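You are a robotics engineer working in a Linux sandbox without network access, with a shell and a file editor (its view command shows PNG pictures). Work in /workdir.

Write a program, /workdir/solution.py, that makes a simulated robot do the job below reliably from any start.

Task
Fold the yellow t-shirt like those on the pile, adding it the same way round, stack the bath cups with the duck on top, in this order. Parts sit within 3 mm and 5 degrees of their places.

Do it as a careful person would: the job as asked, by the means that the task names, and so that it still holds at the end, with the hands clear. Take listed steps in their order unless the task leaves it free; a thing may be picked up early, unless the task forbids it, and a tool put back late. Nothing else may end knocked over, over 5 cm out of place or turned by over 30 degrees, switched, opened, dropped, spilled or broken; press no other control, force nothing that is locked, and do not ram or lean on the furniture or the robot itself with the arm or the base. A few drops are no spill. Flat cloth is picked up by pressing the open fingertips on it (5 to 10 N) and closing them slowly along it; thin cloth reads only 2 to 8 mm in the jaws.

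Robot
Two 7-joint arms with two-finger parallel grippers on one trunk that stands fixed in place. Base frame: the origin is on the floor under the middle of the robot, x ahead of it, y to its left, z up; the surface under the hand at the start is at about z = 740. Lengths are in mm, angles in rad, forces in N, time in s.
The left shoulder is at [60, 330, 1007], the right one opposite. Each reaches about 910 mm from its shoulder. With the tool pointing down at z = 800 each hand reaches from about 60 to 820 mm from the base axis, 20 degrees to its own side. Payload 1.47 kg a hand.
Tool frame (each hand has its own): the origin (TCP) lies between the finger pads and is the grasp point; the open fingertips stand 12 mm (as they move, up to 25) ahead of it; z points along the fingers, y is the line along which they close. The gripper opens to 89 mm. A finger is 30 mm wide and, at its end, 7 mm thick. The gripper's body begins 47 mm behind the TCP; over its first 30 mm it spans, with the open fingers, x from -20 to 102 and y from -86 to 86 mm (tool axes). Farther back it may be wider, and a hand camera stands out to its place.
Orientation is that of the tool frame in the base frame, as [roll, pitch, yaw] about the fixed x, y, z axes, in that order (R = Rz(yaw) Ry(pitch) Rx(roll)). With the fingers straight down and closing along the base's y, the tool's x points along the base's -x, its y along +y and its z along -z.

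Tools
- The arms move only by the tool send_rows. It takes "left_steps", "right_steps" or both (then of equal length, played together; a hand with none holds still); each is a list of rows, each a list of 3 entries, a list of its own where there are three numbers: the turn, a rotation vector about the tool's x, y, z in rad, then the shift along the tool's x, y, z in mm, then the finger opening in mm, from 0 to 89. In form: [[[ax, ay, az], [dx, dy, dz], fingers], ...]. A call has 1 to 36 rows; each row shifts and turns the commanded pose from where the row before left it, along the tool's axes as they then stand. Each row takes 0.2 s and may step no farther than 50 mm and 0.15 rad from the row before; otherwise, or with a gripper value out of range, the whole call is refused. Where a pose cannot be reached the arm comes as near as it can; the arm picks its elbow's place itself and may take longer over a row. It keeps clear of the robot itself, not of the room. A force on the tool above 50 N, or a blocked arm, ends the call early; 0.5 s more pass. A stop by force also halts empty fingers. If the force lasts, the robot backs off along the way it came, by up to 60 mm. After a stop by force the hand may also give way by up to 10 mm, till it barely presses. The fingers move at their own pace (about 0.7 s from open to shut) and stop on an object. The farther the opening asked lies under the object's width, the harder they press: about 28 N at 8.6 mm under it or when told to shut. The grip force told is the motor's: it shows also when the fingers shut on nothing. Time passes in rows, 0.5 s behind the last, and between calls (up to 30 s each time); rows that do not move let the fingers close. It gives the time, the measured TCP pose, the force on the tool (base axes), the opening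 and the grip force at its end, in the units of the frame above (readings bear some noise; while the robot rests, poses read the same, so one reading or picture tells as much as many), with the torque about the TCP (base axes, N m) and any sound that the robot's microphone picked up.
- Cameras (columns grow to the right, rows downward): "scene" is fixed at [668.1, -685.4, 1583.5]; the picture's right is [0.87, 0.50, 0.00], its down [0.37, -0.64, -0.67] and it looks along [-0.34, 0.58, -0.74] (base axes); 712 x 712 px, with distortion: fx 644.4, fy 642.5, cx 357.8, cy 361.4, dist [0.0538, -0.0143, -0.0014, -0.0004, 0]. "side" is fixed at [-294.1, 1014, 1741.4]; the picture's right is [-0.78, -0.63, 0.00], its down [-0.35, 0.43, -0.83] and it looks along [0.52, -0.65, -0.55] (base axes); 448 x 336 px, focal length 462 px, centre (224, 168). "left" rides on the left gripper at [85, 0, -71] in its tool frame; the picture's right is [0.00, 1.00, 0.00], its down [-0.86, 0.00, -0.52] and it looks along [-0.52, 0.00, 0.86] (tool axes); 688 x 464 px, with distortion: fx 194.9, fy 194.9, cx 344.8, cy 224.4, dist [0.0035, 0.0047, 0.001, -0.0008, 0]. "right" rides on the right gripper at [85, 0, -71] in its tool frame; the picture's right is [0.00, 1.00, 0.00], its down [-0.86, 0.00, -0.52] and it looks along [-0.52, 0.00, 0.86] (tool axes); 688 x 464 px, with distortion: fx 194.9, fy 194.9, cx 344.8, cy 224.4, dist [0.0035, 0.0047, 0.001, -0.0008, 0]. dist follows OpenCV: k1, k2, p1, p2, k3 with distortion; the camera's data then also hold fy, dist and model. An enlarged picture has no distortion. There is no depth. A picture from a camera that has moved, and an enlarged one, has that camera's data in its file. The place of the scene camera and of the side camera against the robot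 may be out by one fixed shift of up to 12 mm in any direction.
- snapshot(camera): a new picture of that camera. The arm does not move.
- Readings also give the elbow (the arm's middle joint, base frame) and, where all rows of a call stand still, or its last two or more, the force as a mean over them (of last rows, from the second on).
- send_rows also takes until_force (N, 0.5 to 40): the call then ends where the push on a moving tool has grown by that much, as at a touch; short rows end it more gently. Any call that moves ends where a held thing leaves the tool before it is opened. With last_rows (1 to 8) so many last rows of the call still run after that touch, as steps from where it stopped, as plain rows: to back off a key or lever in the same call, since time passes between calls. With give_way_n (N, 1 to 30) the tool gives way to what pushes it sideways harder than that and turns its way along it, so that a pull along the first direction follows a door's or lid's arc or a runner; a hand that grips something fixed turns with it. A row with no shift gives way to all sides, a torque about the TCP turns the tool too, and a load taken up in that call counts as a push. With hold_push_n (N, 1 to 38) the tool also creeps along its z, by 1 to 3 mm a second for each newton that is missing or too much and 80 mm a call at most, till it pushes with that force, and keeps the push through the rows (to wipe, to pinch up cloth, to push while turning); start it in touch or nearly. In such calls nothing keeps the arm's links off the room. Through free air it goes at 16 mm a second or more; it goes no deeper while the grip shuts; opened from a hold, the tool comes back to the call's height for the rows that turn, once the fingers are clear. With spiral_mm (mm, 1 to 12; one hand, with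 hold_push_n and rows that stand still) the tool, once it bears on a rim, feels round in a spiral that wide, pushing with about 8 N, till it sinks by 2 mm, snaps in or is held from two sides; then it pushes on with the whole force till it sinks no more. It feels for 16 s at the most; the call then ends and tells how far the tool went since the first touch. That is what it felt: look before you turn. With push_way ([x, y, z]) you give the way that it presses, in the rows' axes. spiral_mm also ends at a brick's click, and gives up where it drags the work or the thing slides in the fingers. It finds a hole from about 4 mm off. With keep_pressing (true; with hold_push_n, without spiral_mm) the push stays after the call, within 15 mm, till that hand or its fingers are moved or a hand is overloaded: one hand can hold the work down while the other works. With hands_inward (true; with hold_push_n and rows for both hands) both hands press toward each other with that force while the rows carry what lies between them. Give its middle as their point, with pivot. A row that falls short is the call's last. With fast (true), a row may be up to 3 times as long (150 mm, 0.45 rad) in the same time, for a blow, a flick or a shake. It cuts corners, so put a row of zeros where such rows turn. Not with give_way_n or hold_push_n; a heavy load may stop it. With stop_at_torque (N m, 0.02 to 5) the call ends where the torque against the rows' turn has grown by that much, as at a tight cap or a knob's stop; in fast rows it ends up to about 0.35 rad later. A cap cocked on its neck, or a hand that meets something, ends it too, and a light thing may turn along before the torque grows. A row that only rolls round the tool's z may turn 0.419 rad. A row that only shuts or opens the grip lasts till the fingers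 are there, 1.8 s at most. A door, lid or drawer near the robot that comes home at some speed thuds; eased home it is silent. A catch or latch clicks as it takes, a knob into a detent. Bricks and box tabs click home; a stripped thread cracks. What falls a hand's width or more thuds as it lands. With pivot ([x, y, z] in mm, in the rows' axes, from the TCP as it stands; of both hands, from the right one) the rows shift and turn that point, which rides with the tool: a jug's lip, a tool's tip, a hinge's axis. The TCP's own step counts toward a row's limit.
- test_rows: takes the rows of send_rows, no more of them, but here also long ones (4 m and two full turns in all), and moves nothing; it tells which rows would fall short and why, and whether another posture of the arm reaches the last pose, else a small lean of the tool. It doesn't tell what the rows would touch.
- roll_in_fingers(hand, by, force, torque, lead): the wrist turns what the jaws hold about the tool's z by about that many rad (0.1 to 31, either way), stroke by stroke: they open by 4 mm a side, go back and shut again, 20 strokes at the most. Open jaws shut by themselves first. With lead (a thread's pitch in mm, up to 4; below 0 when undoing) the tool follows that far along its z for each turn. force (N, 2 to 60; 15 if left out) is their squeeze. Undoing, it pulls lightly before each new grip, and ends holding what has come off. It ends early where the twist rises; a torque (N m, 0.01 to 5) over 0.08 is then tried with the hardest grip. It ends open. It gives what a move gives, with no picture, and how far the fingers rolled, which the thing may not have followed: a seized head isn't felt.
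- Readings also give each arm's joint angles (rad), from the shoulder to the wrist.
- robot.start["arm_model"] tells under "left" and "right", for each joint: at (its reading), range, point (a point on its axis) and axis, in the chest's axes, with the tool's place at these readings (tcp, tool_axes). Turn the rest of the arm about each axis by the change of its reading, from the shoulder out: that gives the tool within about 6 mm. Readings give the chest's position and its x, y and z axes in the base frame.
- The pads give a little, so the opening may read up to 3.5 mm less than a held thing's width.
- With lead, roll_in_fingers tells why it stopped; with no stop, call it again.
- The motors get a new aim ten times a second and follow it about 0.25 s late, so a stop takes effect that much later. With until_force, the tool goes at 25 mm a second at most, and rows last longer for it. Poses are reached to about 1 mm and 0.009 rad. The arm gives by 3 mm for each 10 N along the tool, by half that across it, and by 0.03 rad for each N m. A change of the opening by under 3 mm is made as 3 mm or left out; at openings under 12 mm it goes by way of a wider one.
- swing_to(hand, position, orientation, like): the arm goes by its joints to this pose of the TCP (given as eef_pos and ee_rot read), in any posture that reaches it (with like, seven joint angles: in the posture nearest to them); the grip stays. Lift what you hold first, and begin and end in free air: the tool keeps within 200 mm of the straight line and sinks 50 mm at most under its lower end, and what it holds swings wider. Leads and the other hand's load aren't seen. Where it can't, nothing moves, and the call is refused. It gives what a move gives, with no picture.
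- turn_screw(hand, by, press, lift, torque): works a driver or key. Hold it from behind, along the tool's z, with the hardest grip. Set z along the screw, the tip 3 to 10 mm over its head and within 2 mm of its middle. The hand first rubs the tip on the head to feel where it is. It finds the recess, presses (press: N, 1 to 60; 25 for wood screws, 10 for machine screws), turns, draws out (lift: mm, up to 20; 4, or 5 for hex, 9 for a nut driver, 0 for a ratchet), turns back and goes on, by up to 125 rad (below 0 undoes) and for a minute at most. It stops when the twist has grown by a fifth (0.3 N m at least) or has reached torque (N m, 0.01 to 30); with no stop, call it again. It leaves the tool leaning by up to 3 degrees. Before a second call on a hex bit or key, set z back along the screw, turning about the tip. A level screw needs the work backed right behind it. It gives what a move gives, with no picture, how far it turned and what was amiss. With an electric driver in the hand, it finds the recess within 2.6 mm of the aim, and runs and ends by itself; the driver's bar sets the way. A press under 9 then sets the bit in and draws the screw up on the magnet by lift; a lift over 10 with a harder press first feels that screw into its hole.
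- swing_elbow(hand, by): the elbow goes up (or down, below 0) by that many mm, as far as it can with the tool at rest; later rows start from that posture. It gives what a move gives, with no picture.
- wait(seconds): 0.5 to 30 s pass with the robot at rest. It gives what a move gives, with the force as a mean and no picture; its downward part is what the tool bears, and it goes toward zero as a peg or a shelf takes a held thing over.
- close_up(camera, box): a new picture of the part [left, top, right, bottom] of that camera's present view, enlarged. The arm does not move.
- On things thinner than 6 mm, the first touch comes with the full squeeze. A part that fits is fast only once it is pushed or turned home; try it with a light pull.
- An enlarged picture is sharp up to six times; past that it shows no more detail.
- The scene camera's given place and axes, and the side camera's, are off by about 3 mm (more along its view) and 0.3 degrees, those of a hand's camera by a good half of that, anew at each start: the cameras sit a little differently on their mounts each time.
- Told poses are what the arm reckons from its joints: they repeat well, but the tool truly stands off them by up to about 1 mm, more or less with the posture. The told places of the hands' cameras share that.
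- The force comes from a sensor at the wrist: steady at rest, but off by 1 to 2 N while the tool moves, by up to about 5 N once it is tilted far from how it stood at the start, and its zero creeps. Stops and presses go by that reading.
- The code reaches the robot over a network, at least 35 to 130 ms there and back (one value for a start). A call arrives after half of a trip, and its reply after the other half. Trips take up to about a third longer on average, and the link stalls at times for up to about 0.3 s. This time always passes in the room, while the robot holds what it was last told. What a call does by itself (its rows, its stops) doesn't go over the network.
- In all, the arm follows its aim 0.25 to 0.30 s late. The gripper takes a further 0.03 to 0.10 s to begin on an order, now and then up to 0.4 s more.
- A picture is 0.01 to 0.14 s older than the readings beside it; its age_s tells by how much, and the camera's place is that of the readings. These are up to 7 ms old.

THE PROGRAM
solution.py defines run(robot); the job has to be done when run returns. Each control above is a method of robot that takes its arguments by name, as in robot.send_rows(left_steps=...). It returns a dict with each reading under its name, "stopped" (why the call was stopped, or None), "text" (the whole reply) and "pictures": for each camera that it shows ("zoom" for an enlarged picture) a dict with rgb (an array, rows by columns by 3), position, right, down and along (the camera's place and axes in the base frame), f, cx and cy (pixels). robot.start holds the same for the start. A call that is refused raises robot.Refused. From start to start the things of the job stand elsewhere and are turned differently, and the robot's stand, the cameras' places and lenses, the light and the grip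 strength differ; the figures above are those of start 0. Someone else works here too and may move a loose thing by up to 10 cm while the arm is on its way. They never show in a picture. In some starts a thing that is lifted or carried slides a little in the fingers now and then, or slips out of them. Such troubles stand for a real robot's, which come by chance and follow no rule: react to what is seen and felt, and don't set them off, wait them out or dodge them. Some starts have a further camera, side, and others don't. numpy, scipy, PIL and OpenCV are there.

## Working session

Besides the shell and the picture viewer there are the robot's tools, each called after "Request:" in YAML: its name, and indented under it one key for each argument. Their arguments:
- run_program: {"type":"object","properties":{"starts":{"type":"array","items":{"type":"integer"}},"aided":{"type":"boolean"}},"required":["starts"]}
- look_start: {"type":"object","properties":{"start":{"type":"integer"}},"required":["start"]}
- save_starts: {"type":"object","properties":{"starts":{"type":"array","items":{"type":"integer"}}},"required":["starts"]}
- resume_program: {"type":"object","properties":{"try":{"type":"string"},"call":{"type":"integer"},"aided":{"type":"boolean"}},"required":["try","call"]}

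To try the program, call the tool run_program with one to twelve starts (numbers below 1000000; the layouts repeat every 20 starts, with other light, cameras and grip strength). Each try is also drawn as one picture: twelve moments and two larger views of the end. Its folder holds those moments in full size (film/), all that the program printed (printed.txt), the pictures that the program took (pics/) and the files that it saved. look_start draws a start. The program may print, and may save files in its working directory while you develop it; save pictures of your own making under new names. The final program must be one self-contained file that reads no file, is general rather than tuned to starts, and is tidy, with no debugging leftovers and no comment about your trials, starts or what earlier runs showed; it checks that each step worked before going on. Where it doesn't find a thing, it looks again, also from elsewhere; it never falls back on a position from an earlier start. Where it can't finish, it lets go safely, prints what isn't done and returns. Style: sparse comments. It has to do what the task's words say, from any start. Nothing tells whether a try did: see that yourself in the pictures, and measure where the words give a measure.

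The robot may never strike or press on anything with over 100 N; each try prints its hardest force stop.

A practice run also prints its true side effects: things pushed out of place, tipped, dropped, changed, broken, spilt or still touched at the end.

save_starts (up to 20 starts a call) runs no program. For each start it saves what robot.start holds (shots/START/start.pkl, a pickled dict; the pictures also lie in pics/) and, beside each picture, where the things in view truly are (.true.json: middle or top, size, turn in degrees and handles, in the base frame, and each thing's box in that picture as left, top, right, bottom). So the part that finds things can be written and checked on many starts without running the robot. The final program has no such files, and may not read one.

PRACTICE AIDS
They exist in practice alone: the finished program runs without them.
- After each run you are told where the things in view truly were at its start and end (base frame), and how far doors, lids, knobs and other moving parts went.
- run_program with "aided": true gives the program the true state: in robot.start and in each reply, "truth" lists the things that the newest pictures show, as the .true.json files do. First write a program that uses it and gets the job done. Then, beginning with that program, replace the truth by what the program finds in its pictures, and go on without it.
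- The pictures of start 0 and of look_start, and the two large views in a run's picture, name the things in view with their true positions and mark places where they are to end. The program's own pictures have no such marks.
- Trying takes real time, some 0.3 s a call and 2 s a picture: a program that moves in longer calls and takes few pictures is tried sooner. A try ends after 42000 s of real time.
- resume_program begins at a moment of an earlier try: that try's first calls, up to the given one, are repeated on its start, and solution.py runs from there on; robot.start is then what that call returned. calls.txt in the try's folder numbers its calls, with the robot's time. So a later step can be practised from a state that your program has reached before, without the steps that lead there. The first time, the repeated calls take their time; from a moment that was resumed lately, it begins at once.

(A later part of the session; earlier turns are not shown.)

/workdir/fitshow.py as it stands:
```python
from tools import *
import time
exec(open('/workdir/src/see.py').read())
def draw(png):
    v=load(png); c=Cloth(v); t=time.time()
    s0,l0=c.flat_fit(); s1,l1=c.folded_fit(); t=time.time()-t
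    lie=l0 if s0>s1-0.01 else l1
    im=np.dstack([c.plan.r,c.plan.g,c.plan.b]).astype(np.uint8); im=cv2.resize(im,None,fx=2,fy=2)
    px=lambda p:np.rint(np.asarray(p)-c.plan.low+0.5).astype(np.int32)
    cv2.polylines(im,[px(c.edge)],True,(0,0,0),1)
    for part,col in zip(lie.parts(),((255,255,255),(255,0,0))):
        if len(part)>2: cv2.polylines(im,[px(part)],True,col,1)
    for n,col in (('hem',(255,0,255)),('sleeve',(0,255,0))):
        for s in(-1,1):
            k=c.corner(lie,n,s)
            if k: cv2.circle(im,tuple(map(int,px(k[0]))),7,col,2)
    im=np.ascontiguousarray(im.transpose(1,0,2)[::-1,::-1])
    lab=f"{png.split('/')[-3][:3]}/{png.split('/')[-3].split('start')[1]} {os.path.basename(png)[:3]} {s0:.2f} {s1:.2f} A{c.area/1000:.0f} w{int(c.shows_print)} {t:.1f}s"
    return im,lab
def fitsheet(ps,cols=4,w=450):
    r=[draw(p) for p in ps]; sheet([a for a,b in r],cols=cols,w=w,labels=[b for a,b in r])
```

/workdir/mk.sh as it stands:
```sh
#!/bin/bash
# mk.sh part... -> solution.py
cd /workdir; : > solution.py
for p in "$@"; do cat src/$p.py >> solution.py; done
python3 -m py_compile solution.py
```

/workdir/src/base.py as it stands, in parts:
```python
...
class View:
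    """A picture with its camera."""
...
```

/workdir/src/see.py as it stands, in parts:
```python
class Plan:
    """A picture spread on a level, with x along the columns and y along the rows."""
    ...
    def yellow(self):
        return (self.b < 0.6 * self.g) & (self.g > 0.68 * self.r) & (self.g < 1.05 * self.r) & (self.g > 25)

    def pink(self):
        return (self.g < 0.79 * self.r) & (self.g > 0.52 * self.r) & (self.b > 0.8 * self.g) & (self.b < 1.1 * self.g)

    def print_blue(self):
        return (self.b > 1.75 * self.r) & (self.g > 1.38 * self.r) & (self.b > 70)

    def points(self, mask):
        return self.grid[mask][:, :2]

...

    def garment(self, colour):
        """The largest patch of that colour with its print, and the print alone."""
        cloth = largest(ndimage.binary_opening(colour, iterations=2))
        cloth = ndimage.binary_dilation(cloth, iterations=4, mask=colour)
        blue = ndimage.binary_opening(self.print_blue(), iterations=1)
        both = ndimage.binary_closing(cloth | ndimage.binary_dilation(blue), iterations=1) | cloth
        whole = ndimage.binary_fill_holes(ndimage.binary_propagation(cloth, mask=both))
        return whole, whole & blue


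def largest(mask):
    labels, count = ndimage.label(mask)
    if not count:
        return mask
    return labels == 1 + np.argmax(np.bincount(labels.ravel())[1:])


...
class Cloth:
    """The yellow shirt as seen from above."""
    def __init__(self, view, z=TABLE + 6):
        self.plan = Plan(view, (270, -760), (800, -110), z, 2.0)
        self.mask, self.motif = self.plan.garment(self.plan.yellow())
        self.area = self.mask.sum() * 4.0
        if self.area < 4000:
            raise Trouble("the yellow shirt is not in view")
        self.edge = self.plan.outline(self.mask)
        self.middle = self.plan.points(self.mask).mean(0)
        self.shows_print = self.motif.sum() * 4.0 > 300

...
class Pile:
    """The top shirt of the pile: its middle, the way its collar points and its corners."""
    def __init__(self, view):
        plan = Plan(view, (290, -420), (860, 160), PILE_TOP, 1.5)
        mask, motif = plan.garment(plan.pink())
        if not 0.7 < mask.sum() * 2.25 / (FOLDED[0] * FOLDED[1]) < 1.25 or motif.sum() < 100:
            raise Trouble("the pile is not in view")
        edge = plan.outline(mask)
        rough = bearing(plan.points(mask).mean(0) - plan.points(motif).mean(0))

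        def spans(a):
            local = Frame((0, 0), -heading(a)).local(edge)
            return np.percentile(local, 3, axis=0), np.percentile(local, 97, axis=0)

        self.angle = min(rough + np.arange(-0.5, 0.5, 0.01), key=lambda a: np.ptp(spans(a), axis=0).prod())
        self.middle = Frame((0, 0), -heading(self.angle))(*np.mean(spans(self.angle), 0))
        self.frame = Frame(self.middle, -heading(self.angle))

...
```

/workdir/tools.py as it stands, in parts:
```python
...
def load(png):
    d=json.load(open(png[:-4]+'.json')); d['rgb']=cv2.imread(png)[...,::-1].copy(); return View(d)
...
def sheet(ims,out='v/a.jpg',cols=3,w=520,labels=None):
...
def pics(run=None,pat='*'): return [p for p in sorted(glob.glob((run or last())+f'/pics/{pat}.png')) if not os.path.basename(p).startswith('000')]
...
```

```bash
cd /workdir; python3 - <<'E'
from fitshow import *
ims=[];L=[]
for k in (0,1,4,5,6,7,13,14,17,18):
    s=pickle.load(open(f'shots/{k}/start.pkl','rb'))
    p=Plan(View(s['pictures']['right']),(330,-260),(780,100),800,1.5)
    m,b=p.garment(p.pink()); im=np.dstack([p.r,p.g,p.b]).astype(np.uint8)
    c=im[ndimage.binary_erosion(m&~b,iterations=6)].astype(float)
    print(k,round(m.sum()*2.25/163/178,2),b.sum(),np.percentile(c[:,1]/c[:,0],[2,50,98])*100,np.percentile(c[:,2]/c[:,1],[2,50,98])*100)
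    im[m^ndimage.binary_erosion(m)]=0; im[b]=(0,0,255); ims.append(im); L.append(k)
sheet(ims,cols=5,w=330,labels=L)
E
```

```text
0 0.19 0 [67.7 69.4 70.3] [79.4 80.7 81.7]
1 0.76 46 [ 66.1  68.5 134.5] [ 81.2  84.  122.6]
4 0.6 0 [72.  75.6 79.5] [86.6 88.  89. ]
5 0.53 0 [70.5 72.1 73.6] [83.  84.7 86.1]
6 0.75 0 [ 65.4  67.6 137.4] [ 80.6  82.1 121.2]
7 0.76 707 [70.4 72.6 90.3] [ 84.7  86.7 103. ]
13 0.75 0 [ 66.7  69.3 133.9] [ 80.7  82.1 119.3]
14 0.56 0 [75.  76.4 77.8] [89.5 90.9 92.2]
17 0.61 0 [71.9 73.8 74.9] [85.6 86.8 88.5]
18 0.27 0 [67.  69.  70.3] [78.7 80.3 81.6]
```

View /workdir/v/a.jpg

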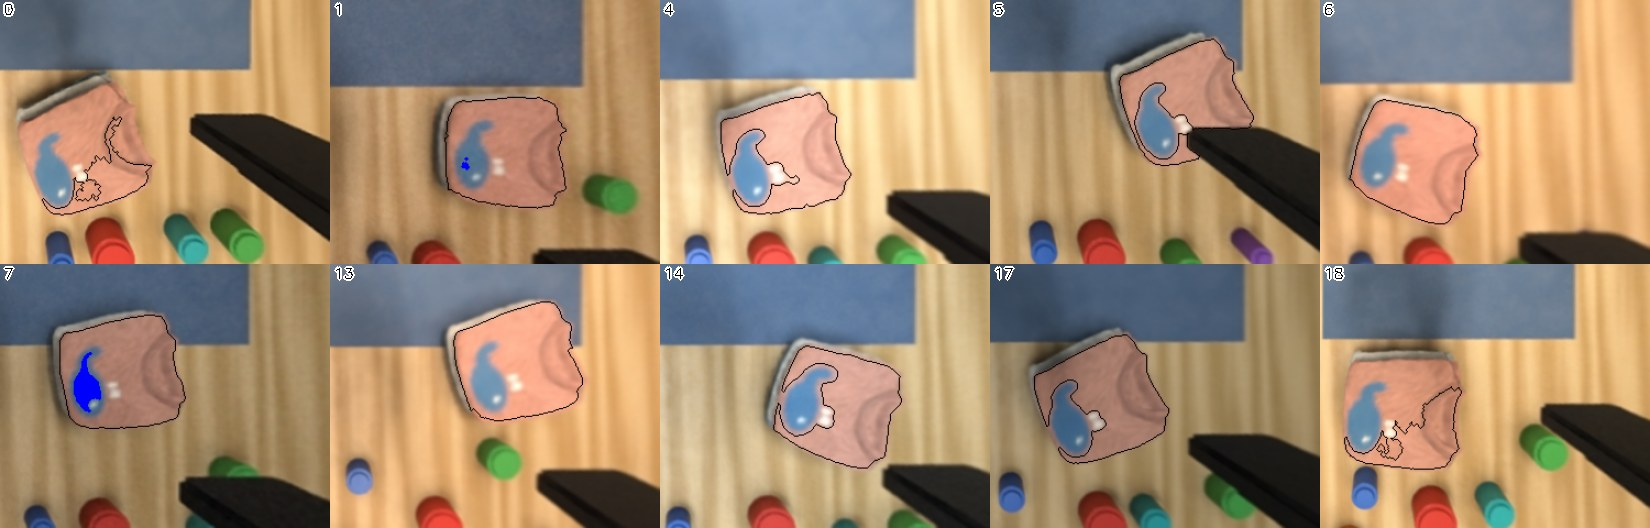

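```bash
cd /workdir; python3 - <<'E'
s=open('src/see.py').read()
a=s.index('    def pink(self'); b=s.index('    def points(self')
s=s[:a]+'''    def pink(self):
        return (self.r * self.b > 1.03 * self.g ** 2) & (self.r > 1.2 * self.g) & (self.r < 1.8 * self.g)

    def blue(self):
        return (self.b > 1.15 * self.r) & (self.b > 40)

'''+s[b:]
a=s.index('    def garment(self'); b=s.index('def largest')
s=s[:a]+'''    def patch(self, colour):
        core = largest(ndimage.binary_opening(colour, iterations=2))
        return ndimage.binary_dilation(core, iterations=4, mask=colour)

    def hull(self, mask):
        filled = np.zeros(mask.shape, np.uint8)
        if mask.any():
            cv2.fillConvexPoly(filled, cv2.convexHull(cv2.findNonZero(mask.astype(np.uint8))), 1)
        return filled > 0


'''+s[b:]
s=s.replace('''        self.plan = Plan(view, (270, -760), (800, -110), z, 2.0)
        self.mask, self.motif = self.plan.garment(self.plan.yellow())
''','''        plan = self.plan = Plan(view, (270, -760), (800, -110), z, 2.0)
        cloth, blue, blueness = plan.patch(plan.yellow()), plan.blue(), plan.b / (plan.r + 1)
        mat = np.median(blueness[blue]) if blue.any() else 1.4
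        self.motif = ndimage.binary_opening(blue & (blueness > 1.2 * mat)) & plan.hull(cloth)
        self.mask = ndimage.binary_fill_holes(largest(cloth | ndimage.binary_dilation(self.motif, iterations=2)))
        self.motif &= self.mask
''')
s=s.replace('''        mask, motif = plan.garment(plan.pink())
        if not 0.7 <''','''        mask = plan.hull(plan.patch(plan.pink()))
        motif = largest(plan.blue() & ndimage.binary_erosion(mask, iterations=3))
        if not 0.7 <''')
open('src/see.py','w').write(s)
from fitshow import *
for k in range(20):
    s=pickle.load(open(f'shots/{k}/start.pkl','rb')); v=View(s['pictures']['right'])
    p=Plan(v,(290,-420),(860,160),800,1.5); m=p.hull(p.patch(p.pink())); w=ndimage.binary_erosion(largest(p.blue()&m),iterations=4); r=p.b/(p.r+1)
    try:
        q=Pile(v); c=Cloth(v); print(k,q.middle,round(math.degrees(q.angle)),round(m.sum()*2.25/163/178,2),np.percentile(r[w],[10,50])/np.median(r[p.blue()])*100,c.motif.sum()*4)
    except Trouble as e: print(k,e)
E
```

```text
0 [447.3 -53.6] -22 0.84 [119.7 125.4] 0
1 [570.3 -51.7] -2 0.83 [117.2 124.7] 0
2 [472.8 -43.2] 6 0.85 [121.5 129.2] 0
3 [572.  -63.5] -12 0.84 [121.8 127.7] 0
4 [498.4 -47.4] -15 0.81 [117.7 126.5] 0
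5 [ 596.8 -117.9] -23 0.79 [115.7 123.2] 0
6 [459.8 -40.5] 17 0.83 [123.8 129.3] 0
7 [ 494.6 -109.7] -10 0.8 [107.3 125.9] 0
8 [556.7 -40.8] 13 0.85 [115.9 123.3] 288
9 [502.3 -61.2] 2 0.82 [123.6 129.8] 0
10 [617.1 -57.3] -43 0.87 [113.2 123.5] 0
11 [ 617.2 -121.1] 33 0.84 [110.1 117.7] 0
12 [578.1 -97.8] 23 0.84 [116.3 122.2] 0
13 [ 587.3 -122.6] -16 0.82 [120.3 125.3] 552
14 [572.5 -65.9] 17 0.79 [104.9 122.7] 0
15 [468.1 -45.6] -2 0.81 [116.2 122.2] 0
16 [523.4 -28.7] 4 0.8 [117.1 126.8] 0
17 [480.7 -72.2] -25 0.8 [110.7 128.8] 608
18 [443.3 -56.4] 2 0.81 [123.5 127.9] 0
19 [ 612.1 -108.2] -3 0.81 [117.3 124.9] 0
```

```bash
cd /workdir; sed -i 's|plan.b / (plan.r + 1)|plan.b * plan.g / (plan.r + 1) ** 2|; s|blueness > 1.2 \* mat|blueness > 1.25 * mat|; s|if blue.any() else 1.4|if blue.any() else 1.7|; s|if not 0.7 < mask.sum() \* 2.25 / (FOLDED\[0\] \* FOLDED\[1\]) < 1.25|if not 0.7 < mask.sum() * 2.25 / FOLDED.prod() < 1.1|' src/see.py; python3 - <<'E'
from fitshow import *
print([ (k,Cloth(View(pickle.load(open(f'shots/{k}/start.pkl','rb'))['pictures']['right'])).motif.sum()*4) for k in range(20)])
print([Cloth(load(p)).motif.sum()*4 for p in pics('/workdir/runs/007_start11','*zoom')+pics('/workdir/runs/016_start11','*zoom')])
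E
./mk.sh base arms see dbg shirt e
```

```text
[(0, np.int64(0)), (1, np.int64(0)), (2, np.int64(0)), (3, np.int64(0)), (4, np.int64(0)), (5, np.int64(0)), (6, np.int64(0)), (7, np.int64(0)), (8, np.int64(500)), (9, np.int64(0)), (10, np.int64(0)), (11, np.int64(0)), (12, np.int64(0)), (13, np.int64(1040)), (14, np.int64(0)), (15, np.int64(0)), (16, np.int64(0)), (17, np.int64(1184)), (18, np.int64(0)), (19, np.int64(0))]
[np.int64(2048), np.int64(1200), np.int64(0), np.int64(0)]
```

Request:
run_program:
  starts: [0,5,13,3]
  aided: false

```text
start 0: the program ran to its end; ended at 256 s after 111 calls; force stops 0; side effects: none; picture: runs/022_start0/film.png
truly, at the start (base frame, mm): yellow t-shirt middle [416.0, -413.0, 762.0], its own corners (two of the hem, then the upper outer ends) [[443.0, -366.0, 742.0], [473.0, -426.0, 742.0], [445.0, -461.0, 741.0], [350.0, -334.0, 741.0]], the middle of its top edge [423.0, -442.0, 770.0], 28% lying open; orange bath cup middle [378.0, 224.0, 756.0], turned 90.0 degrees; green bath cup middle [700.0, 110.0, 756.0], turned 119.0 degrees; teal bath cup middle [620.0, 116.0, 756.0], turned 79.0 degrees; blue bath cup middle [422.0, 141.0, 756.0], turned 116.0 degrees; purple bath cup middle [639.0, 215.0, 756.0], turned 89.0 degrees; toy duck middle [564.0, 225.0, 760.0], turned -34.0 degrees; pump spout middle [484.0, 685.0, 751.0], turned 10.0 degrees; pump spout middle [488.0, 603.0, 751.0], turned 25.0 degrees; red square bottle middle [485.0, 525.0, 792.0], turned -87.0 degrees; pump spout middle [478.0, 768.0, 751.0], turned -15.0 degrees; bottle caddy middle [590.0, 710.0, 757.0], turned -90.0 degrees; blue square bottle middle [575.0, 525.0, 792.0], turned -84.0 degrees; folded pink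 t-shirt middle [453.0, -49.0, 790.0], turned -110.0 degrees; folded cream t-shirt middle [451.0, -65.0, 770.0], turned -108.0 degrees; screw collar middle [474.0, 848.0, 748.0], turned 90.0 degrees
truly, at the end (base frame, mm): yellow t-shirt middle [516.0, -410.0, 745.0], its own corners (two of the hem, then the upper outer ends) [[360.0, -279.0, 742.0], [562.0, -222.0, 746.0], [719.0, -436.0, 752.0], [355.0, -544.0, 747.0]], the middle of its top edge [570.0, -545.0, 742.0], 88% lying open; orange bath cup middle [378.0, 224.0, 756.0], turned 90.0 degrees; green bath cup middle [700.0, 110.0, 756.0], turned 119.0 degrees; teal bath cup middle [620.0, 116.0, 756.0], turned 79.0 degrees; blue bath cup middle [422.0, 141.0, 756.0], turned 116.0 degrees; purple bath cup middle [639.0, 215.0, 756.0], turned 89.0 degrees; toy duck middle [564.0, 225.0, 760.0], turned -34.0 degrees; folded pink t-shirt middle [453.0, -49.0, 790.0], turned -110.0 degrees; folded cream t-shirt middle [451.0, -65.0, 770.0], turned -108.0 degrees; folded blue t-shirt middle [458.0, -60.0, 750.0], turned -111.0 degrees; red bath cup middle [500.0, 130.0, 756.0], turned 90.0 degrees

start 5: the program ran to its end; ended at 118 s after 48 calls; force stops 0; side effects: none; picture: runs/022_start5/film.png
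truly, at the start (base frame, mm): yellow t-shirt middle [424.0, -397.0, 762.0], its own corners (two of the hem, then the upper outer ends) [[397.0, -444.0, 742.0], [367.0, -384.0, 742.0], [395.0, -349.0, 741.0], [491.0, -475.0, 741.0]], the middle of its top edge [417.0, -368.0, 770.0], 28% lying open; orange bath cup middle [377.0, 227.0, 756.0], turned 95.0 degrees; green bath cup middle [631.0, 156.0, 756.0], turned 115.0 degrees; teal bath cup middle [535.0, 222.0, 756.0], turned 95.0 degrees; blue bath cup middle [409.0, 121.0, 756.0], turned 70.0 degrees; purple bath cup middle [738.0, 130.0, 756.0], turned 113.0 degrees; toy duck middle [464.0, 231.0, 760.0], turned -61.0 degrees; red bath cup middle [500.0, 130.0, 756.0], turned 90.0 degrees; folded pink t-shirt middle [608.0, -113.0, 790.0], turned -109.0 degrees; folded cream t-shirt middle [607.0, -129.0, 770.0], turned -108.0 degrees; folded blue t-shirt middle [614.0, -125.0, 750.0], turned -110.0 degrees; red square bottle middle [485.0, 525.0, 792.0], turned -87.0 degrees; blue square bottle middle [575.0, 525.0, 792.0], turned -84.0 degrees
truly, at the end (base frame, mm): yellow t-shirt middle [500.0, -436.0, 745.0], its own corners (two of the hem, then the upper outer ends) [[356.0, -285.0, 749.0], [566.0, -264.0, 746.0], [709.0, -473.0, 748.0], [319.0, -540.0, 743.0]], the middle of its top edge [530.0, -583.0, 742.0], 92% lying open; orange bath cup middle [377.0, 227.0, 756.0], turned 95.0 degrees; green bath cup middle [631.0, 156.0, 756.0], turned 115.0 degrees; teal bath cup middle [535.0, 222.0, 756.0], turned 95.0 degrees; blue bath cup middle [409.0, 121.0, 756.0], turned 70.0 degrees; purple bath cup middle [738.0, 130.0, 756.0], turned 113.0 degrees; toy duck middle [464.0, 231.0, 760.0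], turned -61.0 degrees; folded pink t-shirt middle [608.0, -113.0, 790.0], turned -109.0 degrees; red bath cup middle [500.0, 130.0, 756.0], turned 90.0 degrees; folded cream t-shirt middle [607.0, -129.0, 770.0], turned -108.0 degrees; folded blue t-shirt middle [614.0, -125.0, 750.0], turned -110.0 degrees

start 13: the program crashed; ended at 708 s after 290 calls; force stops 0; side effects: none; picture: runs/022_start13/film.png
truly, at the start (base frame, mm): yellow t-shirt middle [428.0, -417.0, 773.0], its own corners (two of the hem, then the upper outer ends) [[373.0, -448.0, 742.0], [420.0, -435.0, 742.0], [505.0, -468.0, 744.0], [396.0, -316.0, 741.0]], the middle of its top edge [506.0, -375.0, 750.0], 24% lying open; orange bath cup middle [365.0, 206.0, 756.0], turned 76.0 degrees; green bath cup middle [593.0, 29.0, 756.0], turned 89.0 degrees; teal bath cup middle [562.0, 226.0, 756.0], turned 74.0 degrees; blue bath cup middle [375.0, 56.0, 756.0], turned 87.0 degrees; purple bath cup middle [674.0, 176.0, 756.0], turned 99.0 degrees; toy duck middle [479.0, 216.0, 760.0], turned -55.0 degrees; folded pink t-shirt middle [603.0, -121.0, 790.0], turned -105.0 degrees; folded cream t-shirt middle [602.0, -138.0, 770.0], turned -104.0 degrees; red bath cup middle [500.0, 130.0, 756.0], turned 90.0 degrees; folded blue t-shirt middle [608.0, -133.0, 750.0], turned -107.0 degrees
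truly, at the end (base frame, mm): yellow t-shirt middle [487.0, -532.0, 753.0], its own corners (two of the hem, then the upper outer ends) [[517.0, -479.0, 766.0], [480.0, -696.0, 755.0], [492.0, -543.0, 741.0], [517.0, -370.0, 769.0]], the middle of its top edge [396.0, -459.0, 747.0], 37% lying open; orange bath cup middle [365.0, 206.0, 756.0], turned 76.0 degrees; green bath cup middle [593.0, 29.0, 756.0], turned 89.0 degrees; teal bath cup middle [562.0, 226.0, 756.0], turned 74.0 degrees; blue bath cup middle [375.0, 56.0, 756.0], turned 87.0 degrees; purple bath cup middle [674.0, 176.0, 756.0], turned 99.0 degrees; toy duck middle [479.0, 216.0, 760.0], turned -55.0 degrees; guest tray middle [505.0, -850.0, 754.0], turned -90.0 degrees; folded pink t-shirt middle [603.0, -121.0, 790.0], turned -105.0 degrees; red bath cup middle [500.0, 130.0, 756.0], turned 90.0 degrees; folded cream t-shirt middle [602.0, -138.0, 770.0], turned -104.0 degrees; folded blue t-shirt middle [608.0, -133.0, 750.0], turned -107.0 degrees; red votive candle middle [545.0, -1027.0, 754.0], turned 90.0 degrees; lilac soap middle [463.0, -1030.0, 751.0], turned -96.0 degrees; teal dish middle [375.0, -1030.0, 749.0], turned -86.0 degrees; leaflet middle [849.0, -935.0, 873.0], turned -90.0 degrees
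Traceback (most recent call last):
  File "solution.py", line 776, in run
    f.spread()
    ~~~~~~~~^^
  File "solution.py", line 753, in spread
    raise Trouble("the shirt could not be spread")
<run_path>.Trouble: the shirt could not be spread

start 3: the program ran to its end; ended at 233 s after 82 calls; force stops 0; side effects: none; picture: runs/022_start3/film.png
truly, at the start (base frame, mm): yellow t-shirt middle [412.0, -392.0, 773.0], its own corners (two of the hem, then the upper outer ends) [[467.0, -362.0, 742.0], [420.0, -375.0, 742.0], [335.0, -342.0, 744.0], [445.0, -494.0, 741.0]], the middle of its top edge [334.0, -435.0, 750.0], 24% lying open; orange bath cup middle [359.0, 221.0, 756.0], turned 93.0 degrees; green bath cup middle [628.0, 88.0, 756.0], turned 115.0 degrees; teal bath cup middle [581.0, 168.0, 756.0], turned 91.0 degrees; blue bath cup middle [407.0, 0.0, 756.0], turned 62.0 degrees; purple bath cup middle [688.0, 217.0, 756.0], turned 122.0 degrees; toy duck middle [465.0, 208.0, 760.0], turned -59.0 degrees; red bath cup middle [500.0, 130.0, 756.0], turned 90.0 degrees; folded pink t-shirt middle [580.0, -60.0, 790.0], turned -100.0 degrees; folded cream t-shirt middle [580.0, -75.0, 770.0], turned -99.0 degrees; folded blue t-shirt middle [586.0, -71.0, 750.0], turned -102.0 degrees; red square bottle middle [485.0, 525.0, 792.0], turned -87.0 degrees
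truly, at the end (base frame, mm): yellow t-shirt middle [504.0, -407.0, 744.0], its own corners (two of the hem, then the upper outer ends) [[347.0, -266.0, 742.0], [559.0, -217.0, 754.0], [710.0, -440.0, 754.0], [325.0, -527.0, 743.0]], the middle of its top edge [537.0, -557.0, 742.0], 96% lying open; orange bath cup middle [359.0, 221.0, 756.0], turned 93.0 degrees; green bath cup middle [628.0, 88.0, 756.0], turned 115.0 degrees; teal bath cup middle [581.0, 168.0, 756.0], turned 91.0 degrees; blue bath cup middle [407.0, 0.0, 756.0], turned 62.0 degrees; purple bath cup middle [688.0, 217.0, 756.0], turned 122.0 degrees; toy duck middle [465.0, 208.0, 760.0], turned -59.0 degrees; folded pink t-shirt middle [580.0, -60.0, 790.0], turned -100.0 degrees; folded cream t-shirt middle [580.0, -75.0, 770.0], turned -99.0 degrees; red bath cup middle [500.0, 130.0, 756.0], turned 90.0 degrees; folded blue t-shirt middle [586.0, -71.0, 750.0], turned -102.0 degrees
```

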